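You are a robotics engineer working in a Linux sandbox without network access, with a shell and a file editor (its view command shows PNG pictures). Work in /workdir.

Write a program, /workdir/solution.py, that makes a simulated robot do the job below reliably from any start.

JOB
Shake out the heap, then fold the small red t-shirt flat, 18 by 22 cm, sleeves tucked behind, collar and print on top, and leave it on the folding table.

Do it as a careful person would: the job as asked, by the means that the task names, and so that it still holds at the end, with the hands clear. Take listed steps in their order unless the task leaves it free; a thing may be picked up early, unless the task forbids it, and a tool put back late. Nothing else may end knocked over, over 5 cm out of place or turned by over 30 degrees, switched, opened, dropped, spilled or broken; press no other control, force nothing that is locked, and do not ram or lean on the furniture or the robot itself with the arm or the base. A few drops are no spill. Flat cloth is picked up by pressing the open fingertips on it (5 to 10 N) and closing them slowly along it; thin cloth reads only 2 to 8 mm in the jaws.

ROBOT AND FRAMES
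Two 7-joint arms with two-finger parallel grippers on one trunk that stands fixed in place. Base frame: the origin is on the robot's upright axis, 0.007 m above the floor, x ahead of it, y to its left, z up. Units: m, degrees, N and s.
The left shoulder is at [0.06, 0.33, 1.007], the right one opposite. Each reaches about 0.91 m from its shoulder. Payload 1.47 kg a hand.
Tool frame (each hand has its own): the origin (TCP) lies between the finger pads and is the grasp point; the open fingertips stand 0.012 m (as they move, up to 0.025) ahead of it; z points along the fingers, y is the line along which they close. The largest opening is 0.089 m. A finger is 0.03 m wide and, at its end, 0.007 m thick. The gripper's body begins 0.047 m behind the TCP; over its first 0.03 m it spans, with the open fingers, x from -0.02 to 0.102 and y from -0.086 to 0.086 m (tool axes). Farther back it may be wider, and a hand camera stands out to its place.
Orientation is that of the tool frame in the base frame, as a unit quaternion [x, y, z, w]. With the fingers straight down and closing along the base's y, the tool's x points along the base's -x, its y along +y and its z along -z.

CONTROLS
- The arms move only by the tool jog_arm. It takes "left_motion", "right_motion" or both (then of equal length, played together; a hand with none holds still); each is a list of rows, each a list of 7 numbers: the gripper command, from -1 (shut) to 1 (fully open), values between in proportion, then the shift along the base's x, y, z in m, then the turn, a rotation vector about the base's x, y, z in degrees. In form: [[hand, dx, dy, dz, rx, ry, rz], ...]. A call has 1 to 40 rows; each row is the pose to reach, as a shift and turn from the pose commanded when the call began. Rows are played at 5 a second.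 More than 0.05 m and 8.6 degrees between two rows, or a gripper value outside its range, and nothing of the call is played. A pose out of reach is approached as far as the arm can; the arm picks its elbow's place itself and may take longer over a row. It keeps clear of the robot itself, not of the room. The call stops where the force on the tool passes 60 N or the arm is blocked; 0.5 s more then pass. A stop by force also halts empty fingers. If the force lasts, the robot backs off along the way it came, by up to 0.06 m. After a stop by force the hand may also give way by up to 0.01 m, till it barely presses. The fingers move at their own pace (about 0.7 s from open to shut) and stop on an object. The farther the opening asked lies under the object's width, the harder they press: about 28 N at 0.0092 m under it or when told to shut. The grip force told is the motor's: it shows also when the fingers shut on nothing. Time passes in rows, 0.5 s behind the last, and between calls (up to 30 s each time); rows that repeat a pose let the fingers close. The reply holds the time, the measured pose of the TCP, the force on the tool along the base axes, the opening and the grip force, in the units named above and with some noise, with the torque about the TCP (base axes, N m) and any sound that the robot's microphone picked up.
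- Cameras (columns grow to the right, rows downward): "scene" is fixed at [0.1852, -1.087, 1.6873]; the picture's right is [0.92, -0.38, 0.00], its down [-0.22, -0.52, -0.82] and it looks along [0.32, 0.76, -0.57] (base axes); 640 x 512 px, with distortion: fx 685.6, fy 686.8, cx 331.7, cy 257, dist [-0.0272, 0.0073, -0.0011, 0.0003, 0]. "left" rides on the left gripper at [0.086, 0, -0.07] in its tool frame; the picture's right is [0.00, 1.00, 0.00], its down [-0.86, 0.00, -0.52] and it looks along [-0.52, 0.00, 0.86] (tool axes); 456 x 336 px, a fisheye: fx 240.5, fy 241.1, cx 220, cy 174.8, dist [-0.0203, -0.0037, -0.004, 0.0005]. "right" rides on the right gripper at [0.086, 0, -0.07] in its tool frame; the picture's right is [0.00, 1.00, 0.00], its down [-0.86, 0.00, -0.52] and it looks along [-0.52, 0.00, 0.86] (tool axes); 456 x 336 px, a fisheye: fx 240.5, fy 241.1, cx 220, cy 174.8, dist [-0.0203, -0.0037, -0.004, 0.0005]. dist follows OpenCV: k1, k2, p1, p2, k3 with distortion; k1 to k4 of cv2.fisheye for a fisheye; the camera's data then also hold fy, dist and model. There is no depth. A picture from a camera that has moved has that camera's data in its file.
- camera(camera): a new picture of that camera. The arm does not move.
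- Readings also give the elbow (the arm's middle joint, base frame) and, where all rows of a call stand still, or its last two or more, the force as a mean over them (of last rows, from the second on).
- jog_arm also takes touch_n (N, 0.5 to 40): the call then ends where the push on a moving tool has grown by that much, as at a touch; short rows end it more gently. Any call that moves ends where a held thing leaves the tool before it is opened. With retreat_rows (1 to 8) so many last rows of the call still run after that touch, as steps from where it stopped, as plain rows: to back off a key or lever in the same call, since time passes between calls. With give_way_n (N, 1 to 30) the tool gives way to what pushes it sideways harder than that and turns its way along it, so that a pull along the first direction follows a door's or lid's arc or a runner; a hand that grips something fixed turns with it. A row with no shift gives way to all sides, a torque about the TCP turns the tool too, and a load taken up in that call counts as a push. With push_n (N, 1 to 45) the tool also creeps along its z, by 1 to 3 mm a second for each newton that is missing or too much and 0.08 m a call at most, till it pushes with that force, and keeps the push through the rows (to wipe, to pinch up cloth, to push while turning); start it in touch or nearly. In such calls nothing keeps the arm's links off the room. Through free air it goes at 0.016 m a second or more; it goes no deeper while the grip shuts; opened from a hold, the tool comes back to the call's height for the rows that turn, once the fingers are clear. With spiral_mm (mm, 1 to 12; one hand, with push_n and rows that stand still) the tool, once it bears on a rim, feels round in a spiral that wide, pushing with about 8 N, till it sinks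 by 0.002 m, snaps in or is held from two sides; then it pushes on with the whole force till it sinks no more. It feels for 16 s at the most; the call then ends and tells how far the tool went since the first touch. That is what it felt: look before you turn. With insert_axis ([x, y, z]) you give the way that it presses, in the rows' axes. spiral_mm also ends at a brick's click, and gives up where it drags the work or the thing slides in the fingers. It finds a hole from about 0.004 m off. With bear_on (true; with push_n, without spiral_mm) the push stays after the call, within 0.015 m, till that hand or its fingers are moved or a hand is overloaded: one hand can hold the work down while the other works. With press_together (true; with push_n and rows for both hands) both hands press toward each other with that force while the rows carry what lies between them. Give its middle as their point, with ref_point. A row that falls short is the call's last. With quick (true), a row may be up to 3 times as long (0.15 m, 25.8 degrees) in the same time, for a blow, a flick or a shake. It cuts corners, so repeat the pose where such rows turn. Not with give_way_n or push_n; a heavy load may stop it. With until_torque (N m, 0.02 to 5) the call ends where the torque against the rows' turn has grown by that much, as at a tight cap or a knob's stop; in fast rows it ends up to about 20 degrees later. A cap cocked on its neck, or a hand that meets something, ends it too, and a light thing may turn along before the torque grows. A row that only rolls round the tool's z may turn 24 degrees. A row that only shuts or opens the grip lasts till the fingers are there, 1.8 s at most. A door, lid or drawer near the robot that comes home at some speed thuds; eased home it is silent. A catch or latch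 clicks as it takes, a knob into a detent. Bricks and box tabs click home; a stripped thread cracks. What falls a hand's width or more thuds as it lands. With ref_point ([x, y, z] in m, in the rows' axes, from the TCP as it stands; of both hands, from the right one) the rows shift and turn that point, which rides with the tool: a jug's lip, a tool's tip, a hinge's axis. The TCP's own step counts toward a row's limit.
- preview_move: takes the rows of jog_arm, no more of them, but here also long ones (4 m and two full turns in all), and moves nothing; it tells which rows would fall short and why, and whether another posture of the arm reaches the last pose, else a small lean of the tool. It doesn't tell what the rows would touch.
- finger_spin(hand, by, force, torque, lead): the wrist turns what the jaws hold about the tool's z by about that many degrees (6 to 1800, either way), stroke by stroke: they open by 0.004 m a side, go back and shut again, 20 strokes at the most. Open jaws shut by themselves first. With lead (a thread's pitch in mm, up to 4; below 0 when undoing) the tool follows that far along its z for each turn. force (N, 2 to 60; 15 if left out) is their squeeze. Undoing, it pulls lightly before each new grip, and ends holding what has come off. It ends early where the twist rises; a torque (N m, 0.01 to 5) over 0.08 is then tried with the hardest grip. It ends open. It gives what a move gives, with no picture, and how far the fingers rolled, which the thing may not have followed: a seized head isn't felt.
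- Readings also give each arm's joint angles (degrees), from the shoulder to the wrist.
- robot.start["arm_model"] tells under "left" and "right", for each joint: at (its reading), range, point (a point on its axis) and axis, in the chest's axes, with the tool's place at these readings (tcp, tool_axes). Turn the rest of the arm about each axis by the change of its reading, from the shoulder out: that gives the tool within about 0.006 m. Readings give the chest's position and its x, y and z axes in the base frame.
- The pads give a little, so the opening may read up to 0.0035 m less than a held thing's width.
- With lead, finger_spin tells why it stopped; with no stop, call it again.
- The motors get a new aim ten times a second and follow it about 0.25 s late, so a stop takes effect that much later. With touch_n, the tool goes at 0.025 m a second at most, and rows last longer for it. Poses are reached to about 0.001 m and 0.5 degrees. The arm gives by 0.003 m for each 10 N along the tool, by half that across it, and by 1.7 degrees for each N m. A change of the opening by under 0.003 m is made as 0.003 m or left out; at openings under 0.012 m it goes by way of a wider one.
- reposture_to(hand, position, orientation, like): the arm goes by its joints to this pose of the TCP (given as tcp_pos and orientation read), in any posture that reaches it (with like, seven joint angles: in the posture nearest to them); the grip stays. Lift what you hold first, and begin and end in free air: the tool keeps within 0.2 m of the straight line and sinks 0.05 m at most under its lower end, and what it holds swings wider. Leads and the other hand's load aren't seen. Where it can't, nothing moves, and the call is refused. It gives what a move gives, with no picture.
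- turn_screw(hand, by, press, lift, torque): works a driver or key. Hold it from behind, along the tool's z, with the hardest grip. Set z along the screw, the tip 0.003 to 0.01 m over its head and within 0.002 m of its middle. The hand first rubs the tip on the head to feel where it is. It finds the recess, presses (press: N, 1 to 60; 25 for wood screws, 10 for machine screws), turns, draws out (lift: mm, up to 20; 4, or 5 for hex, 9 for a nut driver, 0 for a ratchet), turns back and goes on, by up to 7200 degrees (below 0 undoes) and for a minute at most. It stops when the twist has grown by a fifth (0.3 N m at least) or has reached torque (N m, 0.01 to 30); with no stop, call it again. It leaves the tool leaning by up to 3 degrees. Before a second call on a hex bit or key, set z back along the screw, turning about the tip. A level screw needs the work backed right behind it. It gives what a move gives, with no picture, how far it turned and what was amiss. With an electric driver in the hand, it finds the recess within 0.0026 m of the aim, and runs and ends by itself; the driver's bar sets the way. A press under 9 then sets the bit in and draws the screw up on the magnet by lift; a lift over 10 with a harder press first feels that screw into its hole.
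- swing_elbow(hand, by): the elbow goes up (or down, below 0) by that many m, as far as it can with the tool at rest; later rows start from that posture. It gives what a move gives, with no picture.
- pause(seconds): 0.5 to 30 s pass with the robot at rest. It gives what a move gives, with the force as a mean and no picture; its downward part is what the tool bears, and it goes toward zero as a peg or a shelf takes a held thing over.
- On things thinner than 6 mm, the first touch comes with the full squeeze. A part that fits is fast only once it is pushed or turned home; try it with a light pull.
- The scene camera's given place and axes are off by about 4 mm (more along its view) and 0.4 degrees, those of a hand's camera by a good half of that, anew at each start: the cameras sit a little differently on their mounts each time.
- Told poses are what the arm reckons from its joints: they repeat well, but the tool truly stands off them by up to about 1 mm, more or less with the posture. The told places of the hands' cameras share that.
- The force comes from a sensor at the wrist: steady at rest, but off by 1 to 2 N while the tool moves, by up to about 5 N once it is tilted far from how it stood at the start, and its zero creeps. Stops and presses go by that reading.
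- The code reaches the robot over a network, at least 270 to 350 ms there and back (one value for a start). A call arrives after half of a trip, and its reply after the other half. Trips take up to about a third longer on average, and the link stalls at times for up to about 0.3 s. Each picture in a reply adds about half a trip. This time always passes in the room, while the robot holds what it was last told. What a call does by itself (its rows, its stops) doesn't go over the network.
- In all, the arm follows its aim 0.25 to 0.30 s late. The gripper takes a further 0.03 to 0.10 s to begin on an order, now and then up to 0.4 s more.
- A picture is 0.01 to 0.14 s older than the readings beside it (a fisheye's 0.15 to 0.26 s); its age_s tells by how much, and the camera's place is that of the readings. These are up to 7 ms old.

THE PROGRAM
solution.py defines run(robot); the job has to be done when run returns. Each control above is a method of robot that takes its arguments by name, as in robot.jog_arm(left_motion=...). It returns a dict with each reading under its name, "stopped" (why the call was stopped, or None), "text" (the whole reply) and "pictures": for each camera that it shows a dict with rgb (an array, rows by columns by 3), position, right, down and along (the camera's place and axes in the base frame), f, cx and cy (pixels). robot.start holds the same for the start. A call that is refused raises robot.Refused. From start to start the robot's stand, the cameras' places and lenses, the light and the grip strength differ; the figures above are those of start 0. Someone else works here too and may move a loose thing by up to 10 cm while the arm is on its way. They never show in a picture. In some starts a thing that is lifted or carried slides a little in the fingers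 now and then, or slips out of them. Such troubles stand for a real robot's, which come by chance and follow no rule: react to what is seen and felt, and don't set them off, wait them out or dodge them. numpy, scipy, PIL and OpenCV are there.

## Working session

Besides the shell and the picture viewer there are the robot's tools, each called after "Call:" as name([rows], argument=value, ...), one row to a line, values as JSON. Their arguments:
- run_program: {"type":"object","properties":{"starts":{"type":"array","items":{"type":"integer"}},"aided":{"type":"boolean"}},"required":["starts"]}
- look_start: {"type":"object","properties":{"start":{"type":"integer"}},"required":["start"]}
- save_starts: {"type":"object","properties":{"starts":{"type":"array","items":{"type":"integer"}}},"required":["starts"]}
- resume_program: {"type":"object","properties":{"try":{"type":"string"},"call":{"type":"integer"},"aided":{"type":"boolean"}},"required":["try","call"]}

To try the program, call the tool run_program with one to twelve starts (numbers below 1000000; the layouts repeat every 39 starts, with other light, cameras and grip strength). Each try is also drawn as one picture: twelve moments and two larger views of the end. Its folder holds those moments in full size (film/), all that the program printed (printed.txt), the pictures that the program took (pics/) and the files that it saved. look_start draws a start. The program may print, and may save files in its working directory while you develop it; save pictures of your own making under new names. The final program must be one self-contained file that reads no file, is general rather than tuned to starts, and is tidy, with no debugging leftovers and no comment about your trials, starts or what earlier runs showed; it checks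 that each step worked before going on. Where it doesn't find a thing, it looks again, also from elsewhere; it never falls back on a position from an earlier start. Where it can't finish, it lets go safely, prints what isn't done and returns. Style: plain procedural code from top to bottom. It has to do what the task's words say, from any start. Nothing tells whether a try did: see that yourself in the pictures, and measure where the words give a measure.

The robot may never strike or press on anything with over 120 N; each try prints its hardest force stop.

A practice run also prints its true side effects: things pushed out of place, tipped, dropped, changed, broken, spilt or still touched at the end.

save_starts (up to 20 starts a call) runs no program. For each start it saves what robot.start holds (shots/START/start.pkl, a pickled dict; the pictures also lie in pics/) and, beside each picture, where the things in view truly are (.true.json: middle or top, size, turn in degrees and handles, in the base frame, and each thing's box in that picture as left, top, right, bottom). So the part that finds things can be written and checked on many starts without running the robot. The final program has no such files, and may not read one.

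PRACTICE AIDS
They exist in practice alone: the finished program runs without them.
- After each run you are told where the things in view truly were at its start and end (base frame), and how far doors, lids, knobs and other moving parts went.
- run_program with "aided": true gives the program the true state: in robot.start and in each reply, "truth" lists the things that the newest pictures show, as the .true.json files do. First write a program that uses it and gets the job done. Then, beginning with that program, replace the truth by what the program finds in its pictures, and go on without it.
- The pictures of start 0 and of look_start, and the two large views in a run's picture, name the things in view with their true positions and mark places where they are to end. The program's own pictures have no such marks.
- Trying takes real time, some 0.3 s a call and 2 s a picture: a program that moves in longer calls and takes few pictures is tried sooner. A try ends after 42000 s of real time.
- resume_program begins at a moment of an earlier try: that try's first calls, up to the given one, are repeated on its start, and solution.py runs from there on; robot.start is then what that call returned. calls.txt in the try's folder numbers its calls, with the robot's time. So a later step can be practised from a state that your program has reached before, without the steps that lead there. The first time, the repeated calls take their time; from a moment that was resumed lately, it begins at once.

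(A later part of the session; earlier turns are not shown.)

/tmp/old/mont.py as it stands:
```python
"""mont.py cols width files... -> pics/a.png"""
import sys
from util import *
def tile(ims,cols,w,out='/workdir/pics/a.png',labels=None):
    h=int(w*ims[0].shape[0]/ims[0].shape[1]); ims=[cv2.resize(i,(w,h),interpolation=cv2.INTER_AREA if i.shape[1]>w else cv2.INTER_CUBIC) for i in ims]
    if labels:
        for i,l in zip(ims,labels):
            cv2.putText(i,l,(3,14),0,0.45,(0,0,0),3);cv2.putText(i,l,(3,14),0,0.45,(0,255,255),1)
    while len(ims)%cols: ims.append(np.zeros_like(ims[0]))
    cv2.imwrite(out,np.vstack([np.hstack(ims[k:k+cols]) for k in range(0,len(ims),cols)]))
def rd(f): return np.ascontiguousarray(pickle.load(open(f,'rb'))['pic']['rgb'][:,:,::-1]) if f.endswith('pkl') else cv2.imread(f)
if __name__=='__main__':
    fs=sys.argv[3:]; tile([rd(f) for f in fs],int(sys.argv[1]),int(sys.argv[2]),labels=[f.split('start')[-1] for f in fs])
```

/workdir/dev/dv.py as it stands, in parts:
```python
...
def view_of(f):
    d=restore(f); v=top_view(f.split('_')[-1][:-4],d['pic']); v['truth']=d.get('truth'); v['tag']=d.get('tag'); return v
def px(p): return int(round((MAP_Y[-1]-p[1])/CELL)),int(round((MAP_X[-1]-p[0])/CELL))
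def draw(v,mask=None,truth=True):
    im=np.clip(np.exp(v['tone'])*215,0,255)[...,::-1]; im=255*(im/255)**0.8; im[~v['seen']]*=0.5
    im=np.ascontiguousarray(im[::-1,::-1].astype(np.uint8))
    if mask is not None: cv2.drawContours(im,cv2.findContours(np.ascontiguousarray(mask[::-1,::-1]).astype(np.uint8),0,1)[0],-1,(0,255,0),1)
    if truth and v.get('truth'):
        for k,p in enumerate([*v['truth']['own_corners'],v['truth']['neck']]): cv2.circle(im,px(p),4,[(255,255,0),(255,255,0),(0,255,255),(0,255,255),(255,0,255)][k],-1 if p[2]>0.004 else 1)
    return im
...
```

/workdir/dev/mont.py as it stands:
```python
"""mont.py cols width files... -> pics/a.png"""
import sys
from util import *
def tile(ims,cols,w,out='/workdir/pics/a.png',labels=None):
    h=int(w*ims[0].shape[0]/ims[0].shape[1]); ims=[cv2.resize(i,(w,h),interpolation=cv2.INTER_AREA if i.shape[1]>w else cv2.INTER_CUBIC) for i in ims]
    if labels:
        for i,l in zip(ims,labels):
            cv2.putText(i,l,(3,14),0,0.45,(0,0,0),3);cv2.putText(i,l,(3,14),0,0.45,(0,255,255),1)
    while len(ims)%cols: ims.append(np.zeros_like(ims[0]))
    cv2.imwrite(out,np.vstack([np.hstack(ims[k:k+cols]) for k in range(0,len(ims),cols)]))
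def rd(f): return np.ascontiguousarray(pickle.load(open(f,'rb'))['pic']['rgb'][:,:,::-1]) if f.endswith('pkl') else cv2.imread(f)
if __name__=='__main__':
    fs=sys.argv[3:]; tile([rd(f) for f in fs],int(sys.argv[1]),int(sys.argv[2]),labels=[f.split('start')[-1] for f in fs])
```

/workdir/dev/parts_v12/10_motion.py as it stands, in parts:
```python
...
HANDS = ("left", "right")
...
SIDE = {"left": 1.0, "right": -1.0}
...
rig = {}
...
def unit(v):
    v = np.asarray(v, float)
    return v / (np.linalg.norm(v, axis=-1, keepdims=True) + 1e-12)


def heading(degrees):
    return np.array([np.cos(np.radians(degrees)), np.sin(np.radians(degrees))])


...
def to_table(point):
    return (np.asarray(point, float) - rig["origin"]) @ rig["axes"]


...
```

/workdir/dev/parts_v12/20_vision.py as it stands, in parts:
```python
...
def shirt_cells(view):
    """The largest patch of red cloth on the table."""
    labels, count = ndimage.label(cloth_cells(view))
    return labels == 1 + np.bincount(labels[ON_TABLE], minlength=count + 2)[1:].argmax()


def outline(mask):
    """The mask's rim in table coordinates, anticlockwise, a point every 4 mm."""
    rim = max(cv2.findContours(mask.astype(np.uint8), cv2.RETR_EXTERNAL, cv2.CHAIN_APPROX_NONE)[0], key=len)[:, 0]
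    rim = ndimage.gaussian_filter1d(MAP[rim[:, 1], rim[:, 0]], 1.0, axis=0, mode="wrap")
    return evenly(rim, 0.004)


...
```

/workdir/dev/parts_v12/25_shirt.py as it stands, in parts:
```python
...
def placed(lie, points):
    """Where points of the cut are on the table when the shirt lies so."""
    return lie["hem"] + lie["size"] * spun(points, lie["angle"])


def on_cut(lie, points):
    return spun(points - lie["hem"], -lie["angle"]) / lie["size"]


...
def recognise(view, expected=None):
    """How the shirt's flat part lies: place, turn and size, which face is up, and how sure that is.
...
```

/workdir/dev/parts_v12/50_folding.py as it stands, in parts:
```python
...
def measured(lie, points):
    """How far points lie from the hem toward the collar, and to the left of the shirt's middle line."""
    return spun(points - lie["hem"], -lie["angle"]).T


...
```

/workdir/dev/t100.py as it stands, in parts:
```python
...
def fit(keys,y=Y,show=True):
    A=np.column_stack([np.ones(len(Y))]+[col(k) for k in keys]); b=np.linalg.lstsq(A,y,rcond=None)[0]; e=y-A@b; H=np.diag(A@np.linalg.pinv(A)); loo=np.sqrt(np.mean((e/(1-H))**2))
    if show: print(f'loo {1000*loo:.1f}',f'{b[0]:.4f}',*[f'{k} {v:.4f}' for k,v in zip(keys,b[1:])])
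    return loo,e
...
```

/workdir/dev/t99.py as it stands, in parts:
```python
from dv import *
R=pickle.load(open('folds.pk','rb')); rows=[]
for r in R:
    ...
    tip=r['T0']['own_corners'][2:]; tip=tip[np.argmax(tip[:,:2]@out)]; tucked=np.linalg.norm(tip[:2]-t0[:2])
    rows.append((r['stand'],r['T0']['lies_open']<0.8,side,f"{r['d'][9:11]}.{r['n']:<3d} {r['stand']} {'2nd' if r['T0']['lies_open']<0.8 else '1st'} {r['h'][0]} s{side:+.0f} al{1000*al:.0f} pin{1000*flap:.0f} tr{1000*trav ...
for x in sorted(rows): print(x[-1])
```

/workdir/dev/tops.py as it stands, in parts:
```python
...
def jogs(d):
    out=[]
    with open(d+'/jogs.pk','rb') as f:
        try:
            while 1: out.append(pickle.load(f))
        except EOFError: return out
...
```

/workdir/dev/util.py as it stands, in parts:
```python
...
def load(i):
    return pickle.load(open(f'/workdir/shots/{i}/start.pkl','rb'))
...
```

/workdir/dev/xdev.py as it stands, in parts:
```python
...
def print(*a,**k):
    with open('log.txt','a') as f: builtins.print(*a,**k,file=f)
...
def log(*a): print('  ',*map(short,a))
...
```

```bash
cd /workdir/dev; cat > t101.py <<'E'
from dv import *
R=pickle.load(open('folds.pk','rb')); X=[];Y=[];rows=[];ims=[];lab=[]
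for r in R:
    lie=r['lie']; p0,M0,w0=r['s0']; p1,M1,w1=r['s1']
    ahead=max(0.0, 0.0225*np.linalg.norm(M0[:2,2])+0.015*M0[2,2]); c=p0[:2]+ahead*unit(M0[:2,2])
    al,as_=measured(lie,c)
    if al>0.2: continue
    side=np.sign(as_); out=heading(lie['angle']+90*side); up=heading(lie['angle'])
    def edge(rim,x,s):
        A,S=measured(lie,rim); m=abs(A-x)<0.015
        return (s*side*S[m]).max()*s if m.any() else np.nan
    trav=-((p1+0.02*M1[:,2])-(p0+0.02*M0[:,2]))[:2]@out
    top=edge(r['r0'],0.3,1); xs=(0.05,0.1,0.16,0.22)
    e1=[edge(r['r1'],x,1) for x in xs]; o0,o1=edge(r['r0'],0.07,-1),edge(r['r1'],0.07,-1)
    X.append(dict(pin=side*as_,tr=trav,l0=M0[:2,2]@out,l1=M1[:2,2]@out,ask=abs(M0[:2,1]@up),w=w0/10,al=al,tilt=1+M0[2,2],cam=M0[:2,0]@out,B=float(r['h']=='left'),side=side,toward=side*SIDE[r['h']],top=top,other=o0)); Y.append(np.mean(e1[:2]))
    rows.append((r['stand'],side,f"{r['d'][9:11]}.{r['n']:<3d} {r['stand']} {r['h'][0]} s{side:+.0f} al{1000*al:3.0f} pin{1000*side*as_:3.0f} tr{1000*trav:3.0f} mid{1000*(side*as_-trav/2):3.0f} ask{X[-1]['ask']:.1f} l1{X[-1]['l1']:4.1f} w{w0:.1f} top{1000*top:3.0f} | "+' '.join(f'{1000*c:3.0f}' for c in e1)+f' | oth {1000*o0:4.0f}>{1000*(o1-o0):3.0f}'))
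if len(sys.argv)>1:
    for x in sorted(rows): print(x[-1])
Y=np.array(Y); ok=np.isfinite(Y); Y=Y[ok]; col=lambda k:np.array([x[k] for x in X])[ok]
def fit(keys,y=Y,show=True):
    A=np.column_stack([np.ones(len(Y))]+[col(k) for k in keys]); b=np.linalg.lstsq(A,y,rcond=None)[0]; e=y-A@b; H=np.diag(A@np.linalg.pinv(A)); loo=np.sqrt(np.mean((e/(1-H))**2))
    if show: print(f'loo {1000*loo:.1f}',f'{b[0]:.4f}',*[f'{k} {v:.4f}' for k,v in zip(keys,b[1:])])
    return loo,e
keys=['pin','tr']; fit(keys)
for _ in range(4):
    k=min((k for k in X[0] if k not in keys),key=lambda k:fit(keys+[k],show=False)[0]); keys.append(k); fit(keys)
E
python3 t101.py 1
```

```text
28.34  A r s-1 al 10 pin129 tr104 mid 77 ask0.0 l1 0.7 w4.8 top 91 |  76  84  89  92 | oth  -76> -1
28.35  A r s-1 al 16 pin102 tr 49 mid 78 ask0.0 l1 0.4 w3.5 top 84 |  88  81  68  66 | oth  -89> -5
29.43  A r s-1 al 28 pin140 tr140 mid 71 ask0.0 l1 0.7 w2.5 top 88 |  81  91  93  92 | oth -141>  1
29.53  A r s-1 al 52 pin134 tr123 mid 72 ask0.0 l1 0.7 w3.2 top 85 |  72  76  75  82 | oth  -87> -4
30.125 A r s-1 al 40 pin107 tr 66 mid 73 ask0.0 l1 0.7 w2.2 top 79 |  57  56  55  65 | oth  -91>-11
30.132 A r s-1 al 76 pin143 tr220 mid 33 ask0.5 l1 0.1 w6.8 top 59 |  23  24  35  43 | oth  -91>-18
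30.151 A r s-1 al 35 pin118 tr106 mid 65 ask0.0 l1 0.7 w3.3 top 88 |  66  75  82  84 | oth  -85>-20
30.151 A r s-1 al 42 pin137 tr145 mid 65 ask0.0 l1 0.7 w2.6 top 84 |  74  82  83  83 | oth  -90> -0
28.34  A r s+1 al 34 pin134 tr119 mid 75 ask0.0 l1 0.7 w2.4 top 98 |  82  90  96  96 | oth  -88> -1
28.34  A r s+1 al 58 pin138 tr132 mid 72 ask0.0 l1 0.7 w6.9 top 96 |  70  81  90  95 | oth -119>  7
28.35  A r s+1 al 25 pin144 tr156 mid 66 ask0.7 l1 0.4 w2.3 top 71 |  59  62  65  71 | oth -125> -1
28.35  A r s+1 al 64 pin156 tr161 mid 75 ask0.0 l1 0.7 w6.6 top 97 |  81  92 102 102 | oth  -92>  4
28.37  A r s+1 al 20 pin127 tr101 mid 76 ask0.7 l1 0.4 w2.4 top 80 |  76  85  89  86 | oth  -91>  6
28.37  A r s+1 al 20 pin157 tr139 mid 87 ask0.0 l1 0.7 w4.4 top115 |  91  94  98  99 | oth  -90>  7
29.43  A r s+1 al 37 pin113 tr 85 mid 70 ask0.0 l1 0.7 w5.5 top 90 |  72  80  85  87 | oth -100>  1
29.48  A r s+1 al 49 pin141 tr139 mid 72 ask0.7 l1 0.4 w3.2 top 87 |  47  54  84  89 | oth  -93>  3
29.53  A r s+1 al 26 pin124 tr107 mid 71 ask0.3 l1 0.7 w2.4 top 86 |  83  82  87  86 | oth -153>  8
30.117 A r s+1 al  8 pin108 tr 94 mid 61 ask0.0 l1 0.7 w7.9 top 83 |  68  76  86  86 | oth  -89> -9
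30.125 A r s+1 al 33 pin106 tr128 mid 42 ask0.0 l1 0.7 w3.0 top 53 |  46  54  58  60 | oth -160> -0
30.151 A r s+1 al 40 pin127 tr137 mid 59 ask0.0 l1 0.7 w7.9 top 83 |  76  89  88  88 | oth -104>  6
28.33  B l s-1 al  6 pin114 tr 81 mid 74 ask0.3 l1 0.7 w2.9 top 87 |  73  83  87  90 | oth -113> 12
28.36  B l s-1 al 30 pin143 tr108 mid 89 ask0.3 l1 0.7 w4.3 top115 |  84  94 106 113 | oth  -71> -6
28.42  B l s-1 al 19 pin117 tr 69 mid 82 ask0.3 l1 0.7 w2.4 top 87 |  79  85  86  86 | oth  -83> -1
28.44  B l s-1 al 20 pin150 tr127 mid 87 ask0.7 l1 0.7 w6.5 top 90 |  76  82  92  94 | oth -152>  6
28.44  B l s-1 al 50 pin156 tr146 mid 83 ask0.5 l1 0.7 w2.3 top 91 |  80  85  87  89 | oth -133>  1
29.45  B l s-1 al 27 pin135 tr125 mid 72 ask0.5 l1 0.7 w2.6 top 89 |  77  86  90  91 | oth -112> -4
29.52  B l s-1 al 19 pin140 tr138 mid 72 ask0.5 l1 0.7 w5.1 top 90 |  81  86  90 102 | oth  -85>  2
29.55  B l s-1 al 20 pin151 tr155 mid 73 ask0.5 l1 0.7 w3.6 top 99 |  78  88  94  94 | oth  -83> -7
30.122 B l s-1 al 27 pin132 tr 92 mid 86 ask0.5 l1 0.7 w2.9 top 89 |  75  87  91  92 | oth -126>  4
30.122 B l s-1 al 28 pin137 tr110 mid 82 ask0.5 l1 0.7 w3.1 top 90 |  86  91  93  94 | oth -151>  2
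30.127 B l s-1 al 12 pin144 tr168 mid 60 ask0.7 l1 0.7 w4.4 top 79 |  66  69  69  79 | oth  -93>  8
30.148 B l s-1 al 30 pin138 tr155 mid 61 ask0.3 l1 0.7 w6.8 top 90 |  65  63  66  76 | oth  -98>  8
31.200 B l s-1 al 26 pin102 tr 98 mid 53 ask0.5 l1 0.4 w2.3 top 62 |  57  50  47  53 | oth  -88>  0
31.200 B l s-1 al 34 pin130 tr108 mid 76 ask0.5 l1 0.7 w2.3 top 86 |  80  81  79  79 | oth -148>  1
31.211 B l s-1 al 10 pin 82 tr 58 mid 53 ask0.0 l1 0.7 w6.3 top 67 |  55  69  71  72 | oth  -41>-18
31.211 B l s-1 al 30 pin 92 tr 95 mid 44 ask0.5 l1 0.7 w2.3 top 51 |  48  45  48  52 | oth  -82> -8
31.218 B l s-1 al 26 pin 96 tr 68 mid 62 ask0.5 l1 0.7 w2.4 top 79 |  63  60  63  71 | oth  -91> -7
28.33  B l s+1 al 20 pin114 tr 79 mid 75 ask0.0 l1 0.6 w3.5 top 86 |  59  72  80  79 | oth  -80>-15
28.33  B l s+1 al 69 pin144 tr153 mid 68 ask0.7 l1 0.6 w3.2 top 91 |  49  63  75  84 | oth  -97> -2
28.36  B l s+1 al 11 pin133 tr108 mid 79 ask0.0 l1 0.5 w3.2 top104 |  95  97  99 100 | oth  -92> 10
28.36  B l s+1 al 43 pin124 tr145 mid 51 ask0.3 l1 0.7 w2.3 top 79 |  64  74  79  86 | oth -150>  0
28.42  B l s+1 al 19 pin141 tr129 mid 76 ask0.0 l1 0.7 w3.2 top 85 |  78  84  88  91 | oth -115>  6
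28.44  B l s+1 al 25 pin113 tr 82 mid 72 ask0.3 l1 0.7 w2.9 top 90 |  80  82  86  88 | oth  -89>  3
28.44  B l s+1 al 45 pin114 tr 88 mid 70 ask0.3 l1 0.7 w2.9 top 84 |  74  75  83  95 | oth  -92>  2
29.45  B l s+1 al133 pin107 tr 84 mid 65 ask0.0 l1 0.7 w2.9 top 92 |  59  67  66  73 | oth  -90> -1
29.52  B l s+1 al 16 pin134 tr123 mid 72 ask0.0 l1 0.7 w4.3 top 89 |  87  90  94  92 | oth -149>  4
29.55  B l s+1 al 34 pin117 tr108 mid 63 ask0.3 l1 0.7 w4.0 top 91 |  74  73  89  91 | oth -156>  4
30.122 B l s+1 al 45 pin130 tr120 mid 71 ask0.0 l1 0.7 w2.9 top 85 |  77  80  84  89 | oth  -91>  0
30.122 B l s+1 al 47 pin103 tr116 mid 45 ask0.0 l1 0.7 w6.5 top 53 |  51  52  54  50 | oth  -88>-19
30.141 B l s+1 al 11 pin106 tr 84 mid 64 ask0.0 l1 0.7 w8.0 top 87 |  83  83  88  90 | oth  -99> 10
31.198 B l s+1 al 41 pin128 tr167 mid 45 ask0.3 l1 0.7 w3.5 top 66 |  47  56  64  68 | oth -138> -2
31.200 B l s+1 al 64 pin129 tr153 mid 53 ask0.3 l1 0.6 w2.7 top 71 |  48  54  57  58 | oth  -87>-53
31.205 B l s+1 al 29 pin124 tr 96 mid 76 ask0.0 l1 0.7 w6.5 top 87 |  78  77  83  82 | oth  -88>  2
31.211 B l s+1 al 60 pin134 tr192 mid 38 ask0.0 l1 0.6 w5.7 top 47 |  32  44  53  58 | oth -133> -5
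31.218 B l s+1 al 19 pin107 tr101 mid 57 ask0.3 l1 0.7 w4.1 top 72 |  61  62  65  71 | oth -142> 11
31.218 B l s+1 al 36 pin119 tr138 mid 50 ask0.0 l1 0.7 w3.5 top 83 |  51  59  68  74 | oth -136>  8
31.224 C r s-1 al 90 pin147 tr162 mid 66 ask0.0 l1 0.7 w2.0 top 78 |  78  88  90  85 | oth  -98> -6
31.224 C l s+1 al 59 pin 91 tr 60 mid 61 ask0.9 l1 0.7 w3.6 top 81 |  41  67  78  81 | oth  -88>-15
28.50  D r s-1 al 18 pin142 tr127 mid 78 ask0.3 l1 0.7 w3.5 top 83 |  85  88  85  83 | oth -142>  1
29.95  D r s-1 al 28 pin158 tr171 mid 72 ask0.0 l1 0.7 w3.3 top 93 |  69  72  81  92 | oth -105>  4
31.206 D r s-1 al 53 pin137 tr167 mid 53 ask0.0 l1 0.7 w4.0 top 70 |  53  59  64  75 | oth -109>  1
28.50  D r s+1 al 17 pin134 tr121 mid 74 ask0.3 l1 0.7 w3.3 top 83 |  82  91  88  92 | oth  -86> -2
29.89  D r s+1 al 86 pin120 tr101 mid 69 ask0.3 l1 0.7 w4.0 top 93 |  71  68  77  92 | oth  -90> 11
30.128 D r s+1 al 75 pin126 tr134 mid 60 ask0.3 l1 0.7 w3.4 top 82 |  53  55  67  85 | oth  -90>  3
loo 8.8 0.0053 pin 0.9781 tr -0.4846
loo 8.1 0.0055 pin 1.0043 tr -0.4871 ask -0.0141
loo 7.7 0.0116 pin 0.9522 tr -0.4416 ask -0.0146 al -0.1309
loo 7.4 -0.0023 pin 0.9139 tr -0.4094 ask -0.0118 al -0.1326 l1 0.0219
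loo 7.4 -0.0041 pin 0.7233 tr -0.3246 ask -0.0107 al -0.1450 l1 0.0203 top 0.2038
```

```bash
cd /workdir/dev; cat > t102.py <<'E'
"""half folds: the strip's rim before, drawn over the packet, in the strip's axes"""
from tops import *
ims=[];lab=[]
for d in sorted(sum([glob.glob(f'../runs/{p}_start*') for p in sys.argv[1:]],[])):
    n=int(d.split('start')[-1]); L=open(d+'/log.txt').read().split('\n'); J=jogs(d)
    for i,l in enumerate(L):
        if not(l.strip().startswith('carry') and l.endswith('True') and l.count(':(')==2 and 'None None' not in l): continue
        b=[x.split() for x in L[:i] if x.startswith('==')][-1]; a=[x.split() for x in L[i:] if x.startswith('==')]
        if not a: continue
        s=[x for x in L[:i] if 'strip' in x][-1]; lie=dict(hem=np.array(eval(re.search(r'hem:(\[.*?\])',s)[1])),angle=float(re.search(r'angle:([-\d.]+)',s)[1]),size=1)
        f0,f1=[glob.glob(f'{d}/{x[1]}_*')[0] for x in(b,a[0])]
        v0=view_of(f0); t0=rig['now']['t']; r0=outline(shirt_cells(v0)); v1=view_of(f1); t1=rig['now']['t']
        K=[k for k,(_,kw,e) in enumerate(J) if t0<e['t']<t1 and 'push_n' in kw]
        if not K: continue
        k=K[-1]; two=[]
        for v in(v0,v1):
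            im=draw(v,None); cv2.polylines(im,[np.array([px(p) for p in r0])],True,(0,160,0),1)
            for h in HANDS:
                for kk,c in((k,(255,0,0)),(k+1,(0,0,0))):
                    e=J[kk][2]; M=rig['axes'].T@Rotation.from_quat(e[h+'_orientation']).as_matrix(); p=to_table(e[h+'_tcp_pos'])+0.02*M[:,2]
                    cv2.circle(im,px(p),2,c,-1); cv2.line(im,px(p),px(p-0.04*M[:,2]),c,1)
            c=px(placed(lie,[0.21,0])); W=cv2.getRotationMatrix2D(tuple(map(float,c)),-lie['angle'],1.3); W[:,2]+=np.array([85,165])-c
            two.append(cv2.warpAffine(im,W,(170,330)))
        ims.append(np.hstack(two)); lab.append(f"{d[9:11]}.{n} {lie['angle']:.0f}")
        m=lambda p:(1000*measured(lie,p[...,:2])).round().astype(int).T
        print(lab[-1],'neck',m(v0['truth']['neck']),m(v1['truth']['neck']),'hem moved',(m(v1['truth']['own_corners'][:2])-m(v0['truth']['own_corners'][:2])).mean(0),[x.strip() for x in L[i:] if 'rect' in x][:1])
tile(ims,6,320,labels=lab)
E
python3 t102.py 029 030 031
```

```text
29.43 -102 neck [409 -27] [419 -26] hem moved [4.5 1. ] ['rect 0.193 0.231 0.902 96.840 0.011 0.003']
29.43 -103 neck [411 -19] [-53 -10] hem moved [-2.5  3.5] ['rect 0.193 0.231 0.902 96.840 0.011 0.003']
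29.45 102 neck [415 -20] [-15 -28] hem moved [8.5 1. ] ['rect 0.194 0.214 0.833 68.880 0.014 0.019']
29.48 -100 neck [412 -20] [-14 -15] hem moved [ 6.5 -0.5] ['rect 0.182 0.219 0.818 74.000 0.017 0.009']
29.52 97 neck [408   8] [-10   5] hem moved [1.  2.5] ['rect 0.223 0.211 0.832 62.760 0.010 0.011']
29.53 -98 neck [416 -15] [-2  4] hem moved [-6. 15.] []
29.55 102 neck [407 -17] [-14 -23] hem moved [ 4.  -2.5] ['rect 0.214 0.213 0.845 88.160 0.011 0.004']
29.89 77 neck [408  13] [19 24] hem moved [ 0. -6.] ['rect 0.195 0.213 0.819 64.880 0.022 0.026']
29.95 -104 neck [418 -17] [13  2] hem moved [ 9.5 19. ] ['rect 58.920']
30.117 -104 neck [415  10] [-26  21] hem moved [-1.  5.] ['rect 0.190 0.217 0.885 79.800 0.010 0.007']
30.122 96 neck [408  15] [-16   4] hem moved [-5.  0.] ['rect 0.182 0.218 0.875 88.880 0.014 -0.001']
30.125 -101 neck [407  -9] [-27  -6] hem moved [-15.5 -10.5] ['rect 0.195 0.209 0.797 74.200 0.004 0.009']
30.128 78 neck [410   9] [-5 10] hem moved [  3. -14.] ['rect 0.177 0.211 0.848 64.160 0.017 0.003']
30.132 -102 neck [415  -4] [-36  12] hem moved [4.5 2.5] ['rect 0.150 0.233 0.831 87.280 0.008 0.009']
30.141 290 neck [409 -19] [-63 -11] hem moved [-10.   4.] ['rect 0.195 0.234 0.900 98.440 0.016 0.011']
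30.148 275 neck [406  -1] [24 -7] hem moved [-15. -10.] ['rect 0.181 0.244 0.788 86.720 0.017 0.002']
30.151 -110 neck [406  10] [-33  21] hem moved [ 8. -1.] ['rect 0.186 0.225 0.897 97.800 0.001 0.011']
31.198 99 neck [402 -39] [-29 -45] hem moved [-23.5   7. ] ['rect 0.201 0.208 0.775 64.920 0.006 0.012']
31.200 107 neck [401 -50] [-51 -58] hem moved [-14.   11.5] ['rect 0.194 0.212 0.797 72.320 0.012 0.001']
31.205 104 neck [410  16] [-14  -3] hem moved [3. 3.] []
31.206 -105 neck [408  27] [-3 30] hem moved [1.  3.5] ['rect 0.176 0.207 0.829 65.040 0.010 0.004']
31.211 94 neck [409  -7] [-9 -7] hem moved [ 5. -8.] ['rect 0.159 0.213 0.853 71.920 0.006 0.009']
31.218 101 neck [412 -14] [-11  -9] hem moved [-1. -3.] ['rect 0.183 0.217 0.843 72.320 0.011 0.009']
31.218 97 neck [406 -23] [-44 -33] hem moved [  5.5 -11.5] []
31.224 -81 neck [417  15] [27 14] hem moved [ 2.  13.5] ['rect 0.200 0.208 0.848 64.400 0.018 0.022']
```

View /workdir/pics/a.png

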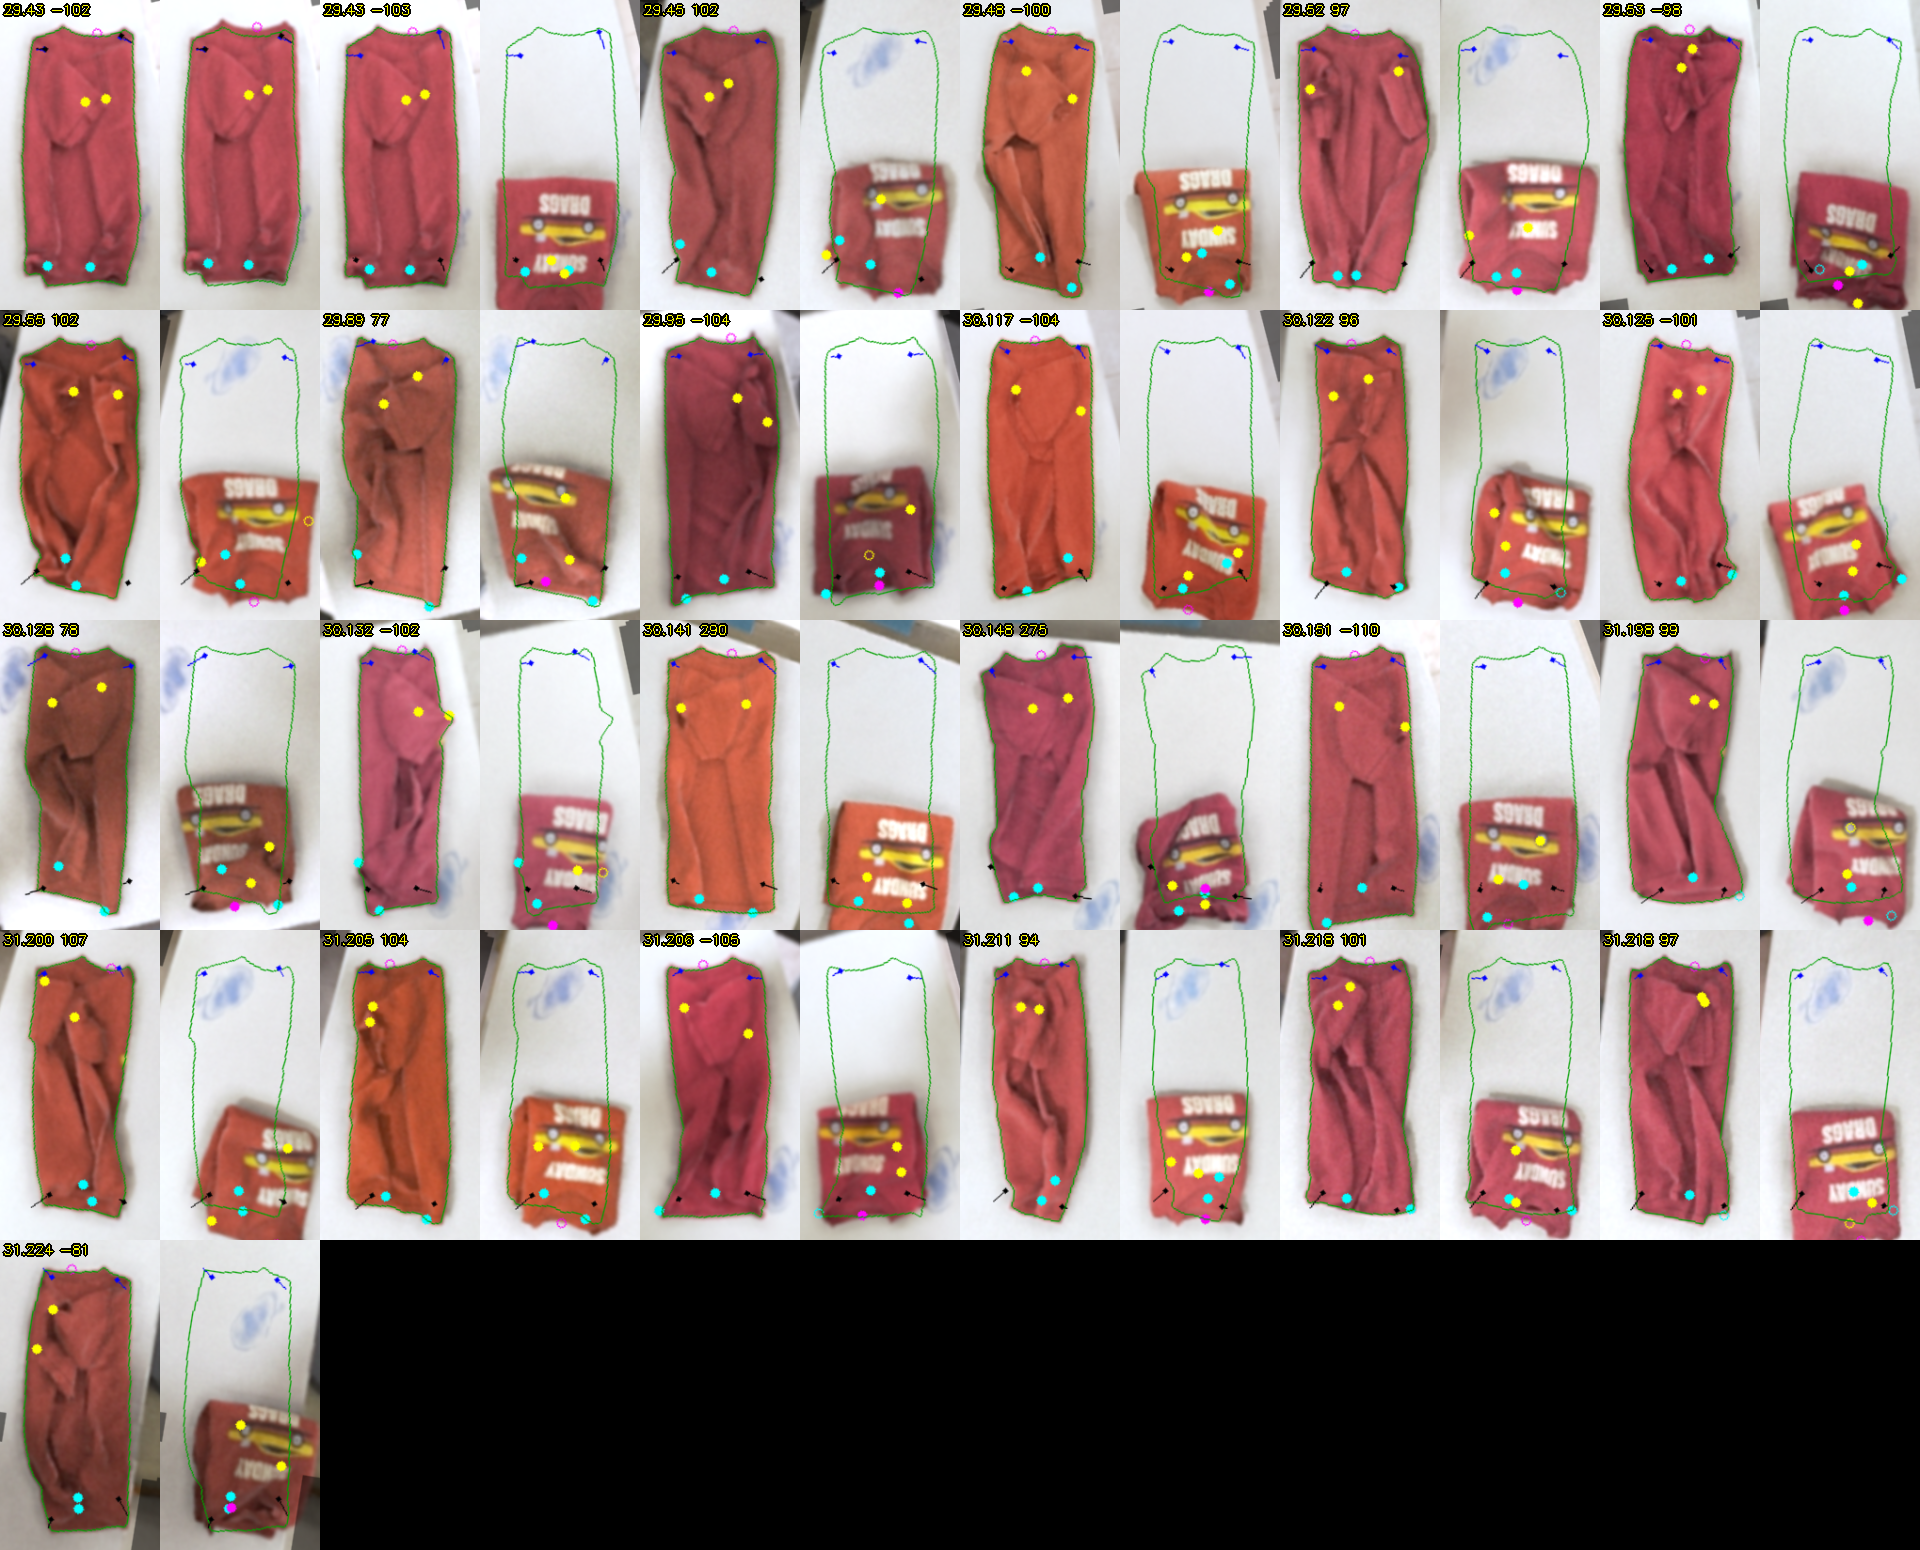

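```bash
cd /workdir/dev; python3 tops.py 11 178 031_start185 031_start202 031_start215 031_start241 031_start197
```

```text
(no output)
```

View /workdir/pics/a.png

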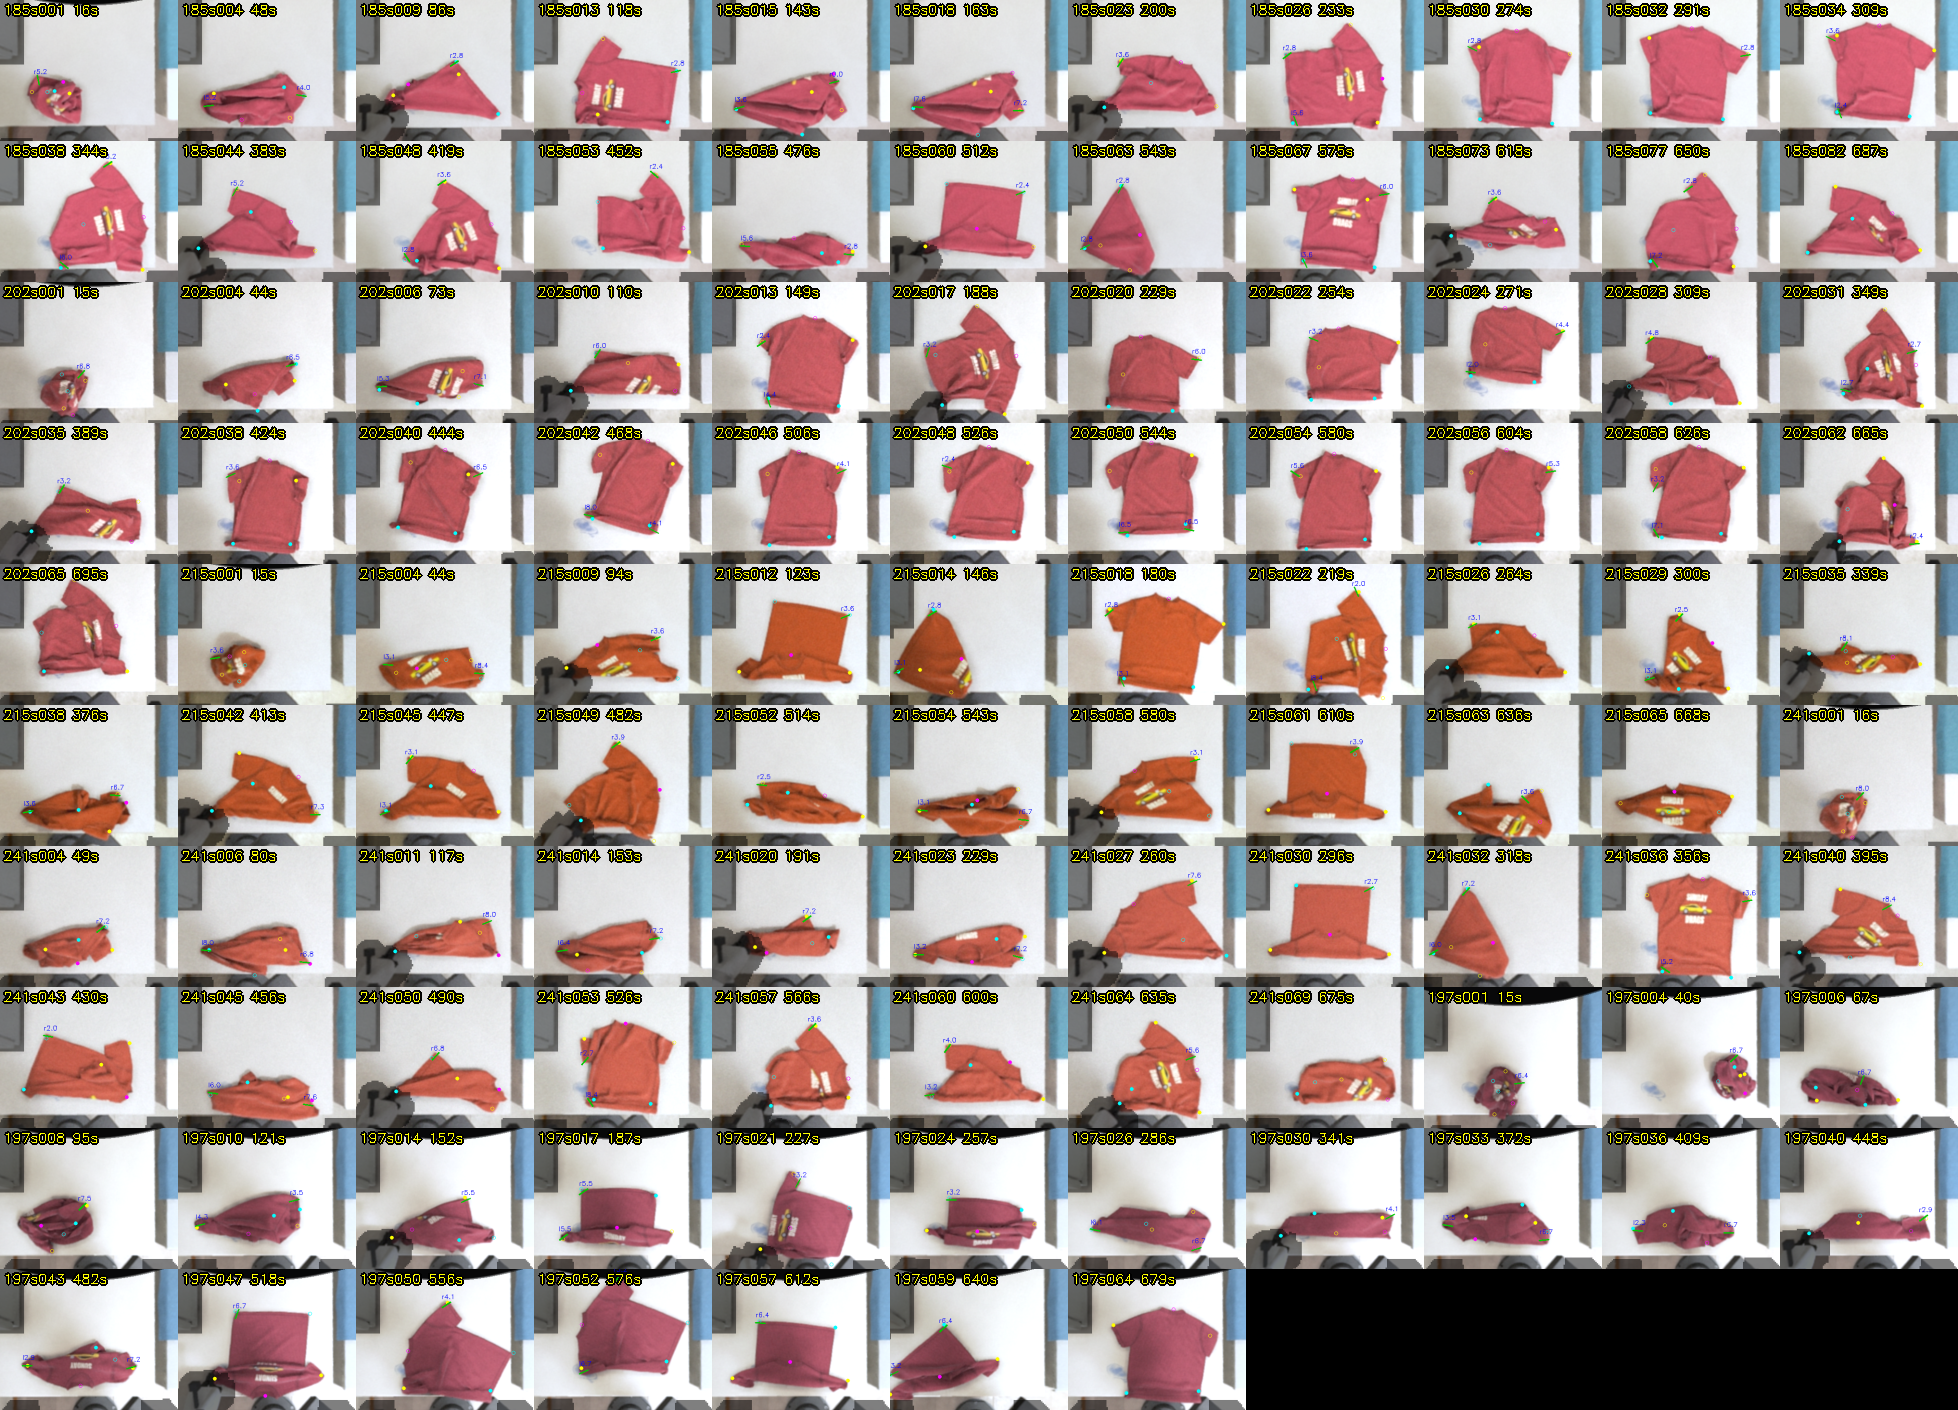

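```bash
cd /workdir/dev; p(){ sed -n "/== s$2/,/pinch/p" ../runs/031_start$1/log.txt | grep -v -E "reposture|->|shift" | cut -c1-190 | head -${3:-8}; }; p 215 018; p 185 034; p 185 060; p 241 030 4; p 241 027 4; p 202 013;p 202 050; p 202 058; grep -h -B1 -A2 marks ../runs/031_start{198,205,218,224}/log.txt | grep -E "marks|lie |carry|pair" | cut -c1-110 | paste - - - | sed 's/  */ /g' | cut -c1-210
```

```text
== s018 180s 0.91 0.034
   lie 1.027 True down -7.881 [-0.21, -0.057] 1.007 area 0.135
   marks 1 5 7 4 4 30 25 30 0 4 6 4 5 21 25 30
   pair 0.991 [-0.155, 0.081] [-0.181, -0.206] [[0.035, 0.143], [0.049, -0.143]] 
   pair 2.176 [-0.155, 0.081] [0.139, 0.13] [[0.035, 0.143], [0.318, 0.231]] 
196s/2161 pinch l[-0.154, 0.075, 0.028]w3.1 r[0.135, 0.128, 0.03]w2.8
== s034 309s 0.88 0.04
   lie 0.865 True down -7.928 [-0.158, -0.085] 0.962 area 0.131
   marks 1 19 28 3 2 2 2 28 2 2 2 9 10 6 2 28
   pair 0.644 [-0.133, 0.057] [-0.16, -0.229] [[0.005, 0.149], [0.019, -0.149]] 
   pair 2.261 [-0.133, 0.057] [0.177, 0.089] [[0.005, 0.149], [0.321, 0.227]] 
323s/4073 pinch l[-0.134, 0.051, 0.029]w2.4 r[0.177, 0.087, 0.028]w3.6
== s060 512s 0.67 0.031
   lie 0.622 True up 172.854 [0.15, -0.095] 1.022 area 0.096
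   stroke 0.043
516s/7624 let_go l[-0.14, 0.192, 0.159]w28.0
== s061 518s 0.67 0.027
   lie 0.641 True down 172.386 [0.151, -0.097] 1.022 area 0.099
   pair 1.491 [0.119, -0.243] [0.153, 0.056] [[0.012, 0.146], [0.018, -0.148]] 
   pass [-0.1, 0.226] True
== s030 296s 0.72 0.024
   lie 0.681 True down 176.784 [0.174, -0.06] 1.014 area 0.104
   pair 1.471 [0.158, -0.208] [0.166, 0.088] [[0.008, 0.146], [0.016, -0.145]] 
   pass [-0.1, 0.256] True
== s027 260s 0.73 0.036
   lie 0.661 True down 40.170 [-0.204, -0.235] 0.994 area 0.104
   pair 1.930 [-0.116, 0.149] [0.184, -0.213] [[0.317, 0.237], [0.313, -0.235]] held
276s/3752 pinch l[-0.116, 0.15, 0.041]w2.7 r[0.183, -0.217, 0.026]w7.6
== s013 149s 0.83 0.03
   lie 0.494 True down -7.210 [-0.229, -0.071] 0.990 area 0.121
   pair 0.724 [-0.163, 0.067] [-0.181, -0.22] [[0.049, 0.146], [0.068, -0.144]] 
   pair 2.476 [-0.163, 0.067] [0.082, 0.093] [[0.049, 0.146], [0.292, 0.203]] 
167s/2089 pinch l[-0.165, 0.063, 0.028]w4.4 r[0.081, 0.094, 0.027]w2.4
== s050 544s 0.78 0.028
   lie 0.738 True down -2.520 [-0.158, -0.065] 0.968 area 0.114
   pair 2.058 [-0.119, 0.074] [-0.1, -0.206] [[0.034, 0.145], [0.066, -0.143]] 
560s/7969 pinch l[-0.119, 0.068, 0.032]w6.5 r[-0.108, -0.205, 0.031]w6.5
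== s058 626s 0.8 0.028
   lie 0.704 True down -10.617 [-0.178, -0.058] 0.972 area 0.117
   pair 2.352 [-0.124, 0.078] [0.074, 0.076] [[0.029, 0.148], [0.229, 0.183]] 
643s/8779 pinch l[-0.123, 0.075, 0.03]w7.1 r[0.07, 0.076, 0.027]w3.2
 lie 1.129 True down -0.397 [-0.197, -0.08] 0.980 area 0.126	 marks 2 2 5 1 1 23 33 27 2 3 4 4 2 38 33 24	 pair 1.009 [-0.174, 0.07] [-0.151, -0.219] [[0.023, 0.153], [0.048, -0.142]] 
 lie 1.065 True down -3.684 [-0.158, -0.072] 0.990 area 0.132	 marks 1 2 6 5 3 1 4 28 3 3 7 3 2 12 4 12	 lie 1.015 True down -3.056 [-0.161, -0.105] 1.010 area 0.131
 marks 3 2 6 2 2 26 27 29 2 2 3 2 4 28 27 26	 lie 0.973 True down -82.633 [0.019, 0.135] 1.002 area 0.131	 marks 9 12 4 2 3 1 2 32 2 2 4 19 18 2 2 6
 pair 1.136 [0.136, 0.135] [-0.125, 0.097] [[0.015, 0.116], [0.019, -0.148]] 	 lie 0.993 True down -2.541 [-0.165, -0.091] 1.002 area 0.134	 marks 1 2 3 2 1 5 1 12 2 2 3 1 1 9 1 26
 lie 0.957 True down -0.646 [-0.173, -0.107] 1.008 area 0.134	 marks 2 2 2 2 2 1 5 17 3 2 4 4 2 2 5 26	 lie 1.040 True down 1.318 [-0.159, -0.089] 0.998 area 0.132
 marks 8 4 3 1 2 2 3 30 2 3 4 3 4 1 3 19	 lie 0.848 True down -15.460 [-0.162, -0.048] 0.970 area 0.128	 marks 7 13 3 4 2 14 3 29 7 3 4 2 2 12 3 33
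 pair 1.233 [-0.088, 0.095] [-0.181, -0.167] [[0.034, 0.162], [0.014, -0.124]] 	 lie 0.762 True down -9.324 [-0.169, -0.054] 0.990 area 0.127	 marks 19 3 1 1 5 5 7 5 4 3 2 2 2 2 7 23
```

```bash
cd /workdir/dev; cat > t103.py <<'E'
"""hem at the back: is the face told right?"""
from tops import *
ims=[];lab=[];out=[]
for d in sorted(sum([glob.glob(f'../runs/{p}_start*') for p in sys.argv[1:]],[])):
    last=-9
    for f in sorted(glob.glob(d+'/s*_top_*'))[::-1]:
        x=pickle.load(open(f,'rb')); T=x['truth']
        if not T: continue
        a,b=T['own_corners'][:2,:2]
        if min(a[0],b[0])<0.03 or abs(a[1]-b[1])<0.27 or T['neck'][0]>min(a[0],b[0])-0.05 or abs(x['r']['t']-last)<9: continue
        last=x['r']['t']; v=view_of(f); v['shirt']=shirt_cells(v); lie=recognise(v)
        ext=np.percentile(on_cut(lie,lie['rim'])[:,0],97); up=a[1]>b[1]
        out.append((ext,f,up,lie['face_up']))
out.sort(); pickle.dump(out,open('hemback.pk','wb'))
for ext,f,up,told in out:
    ims.append(draw(view_of(f),None)[85:335,215:505]); lab.append(f"{f[9:11]}.{f.split('start')[1].split('/')[0]} {1000*ext:.0f} {'DU'[int(up)]}{'du'[int(told)]}")
tile(ims,11,175,labels=lab)
E
python3 t103.py 026 027 028 029 030 031
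```

```text
(no output)
```

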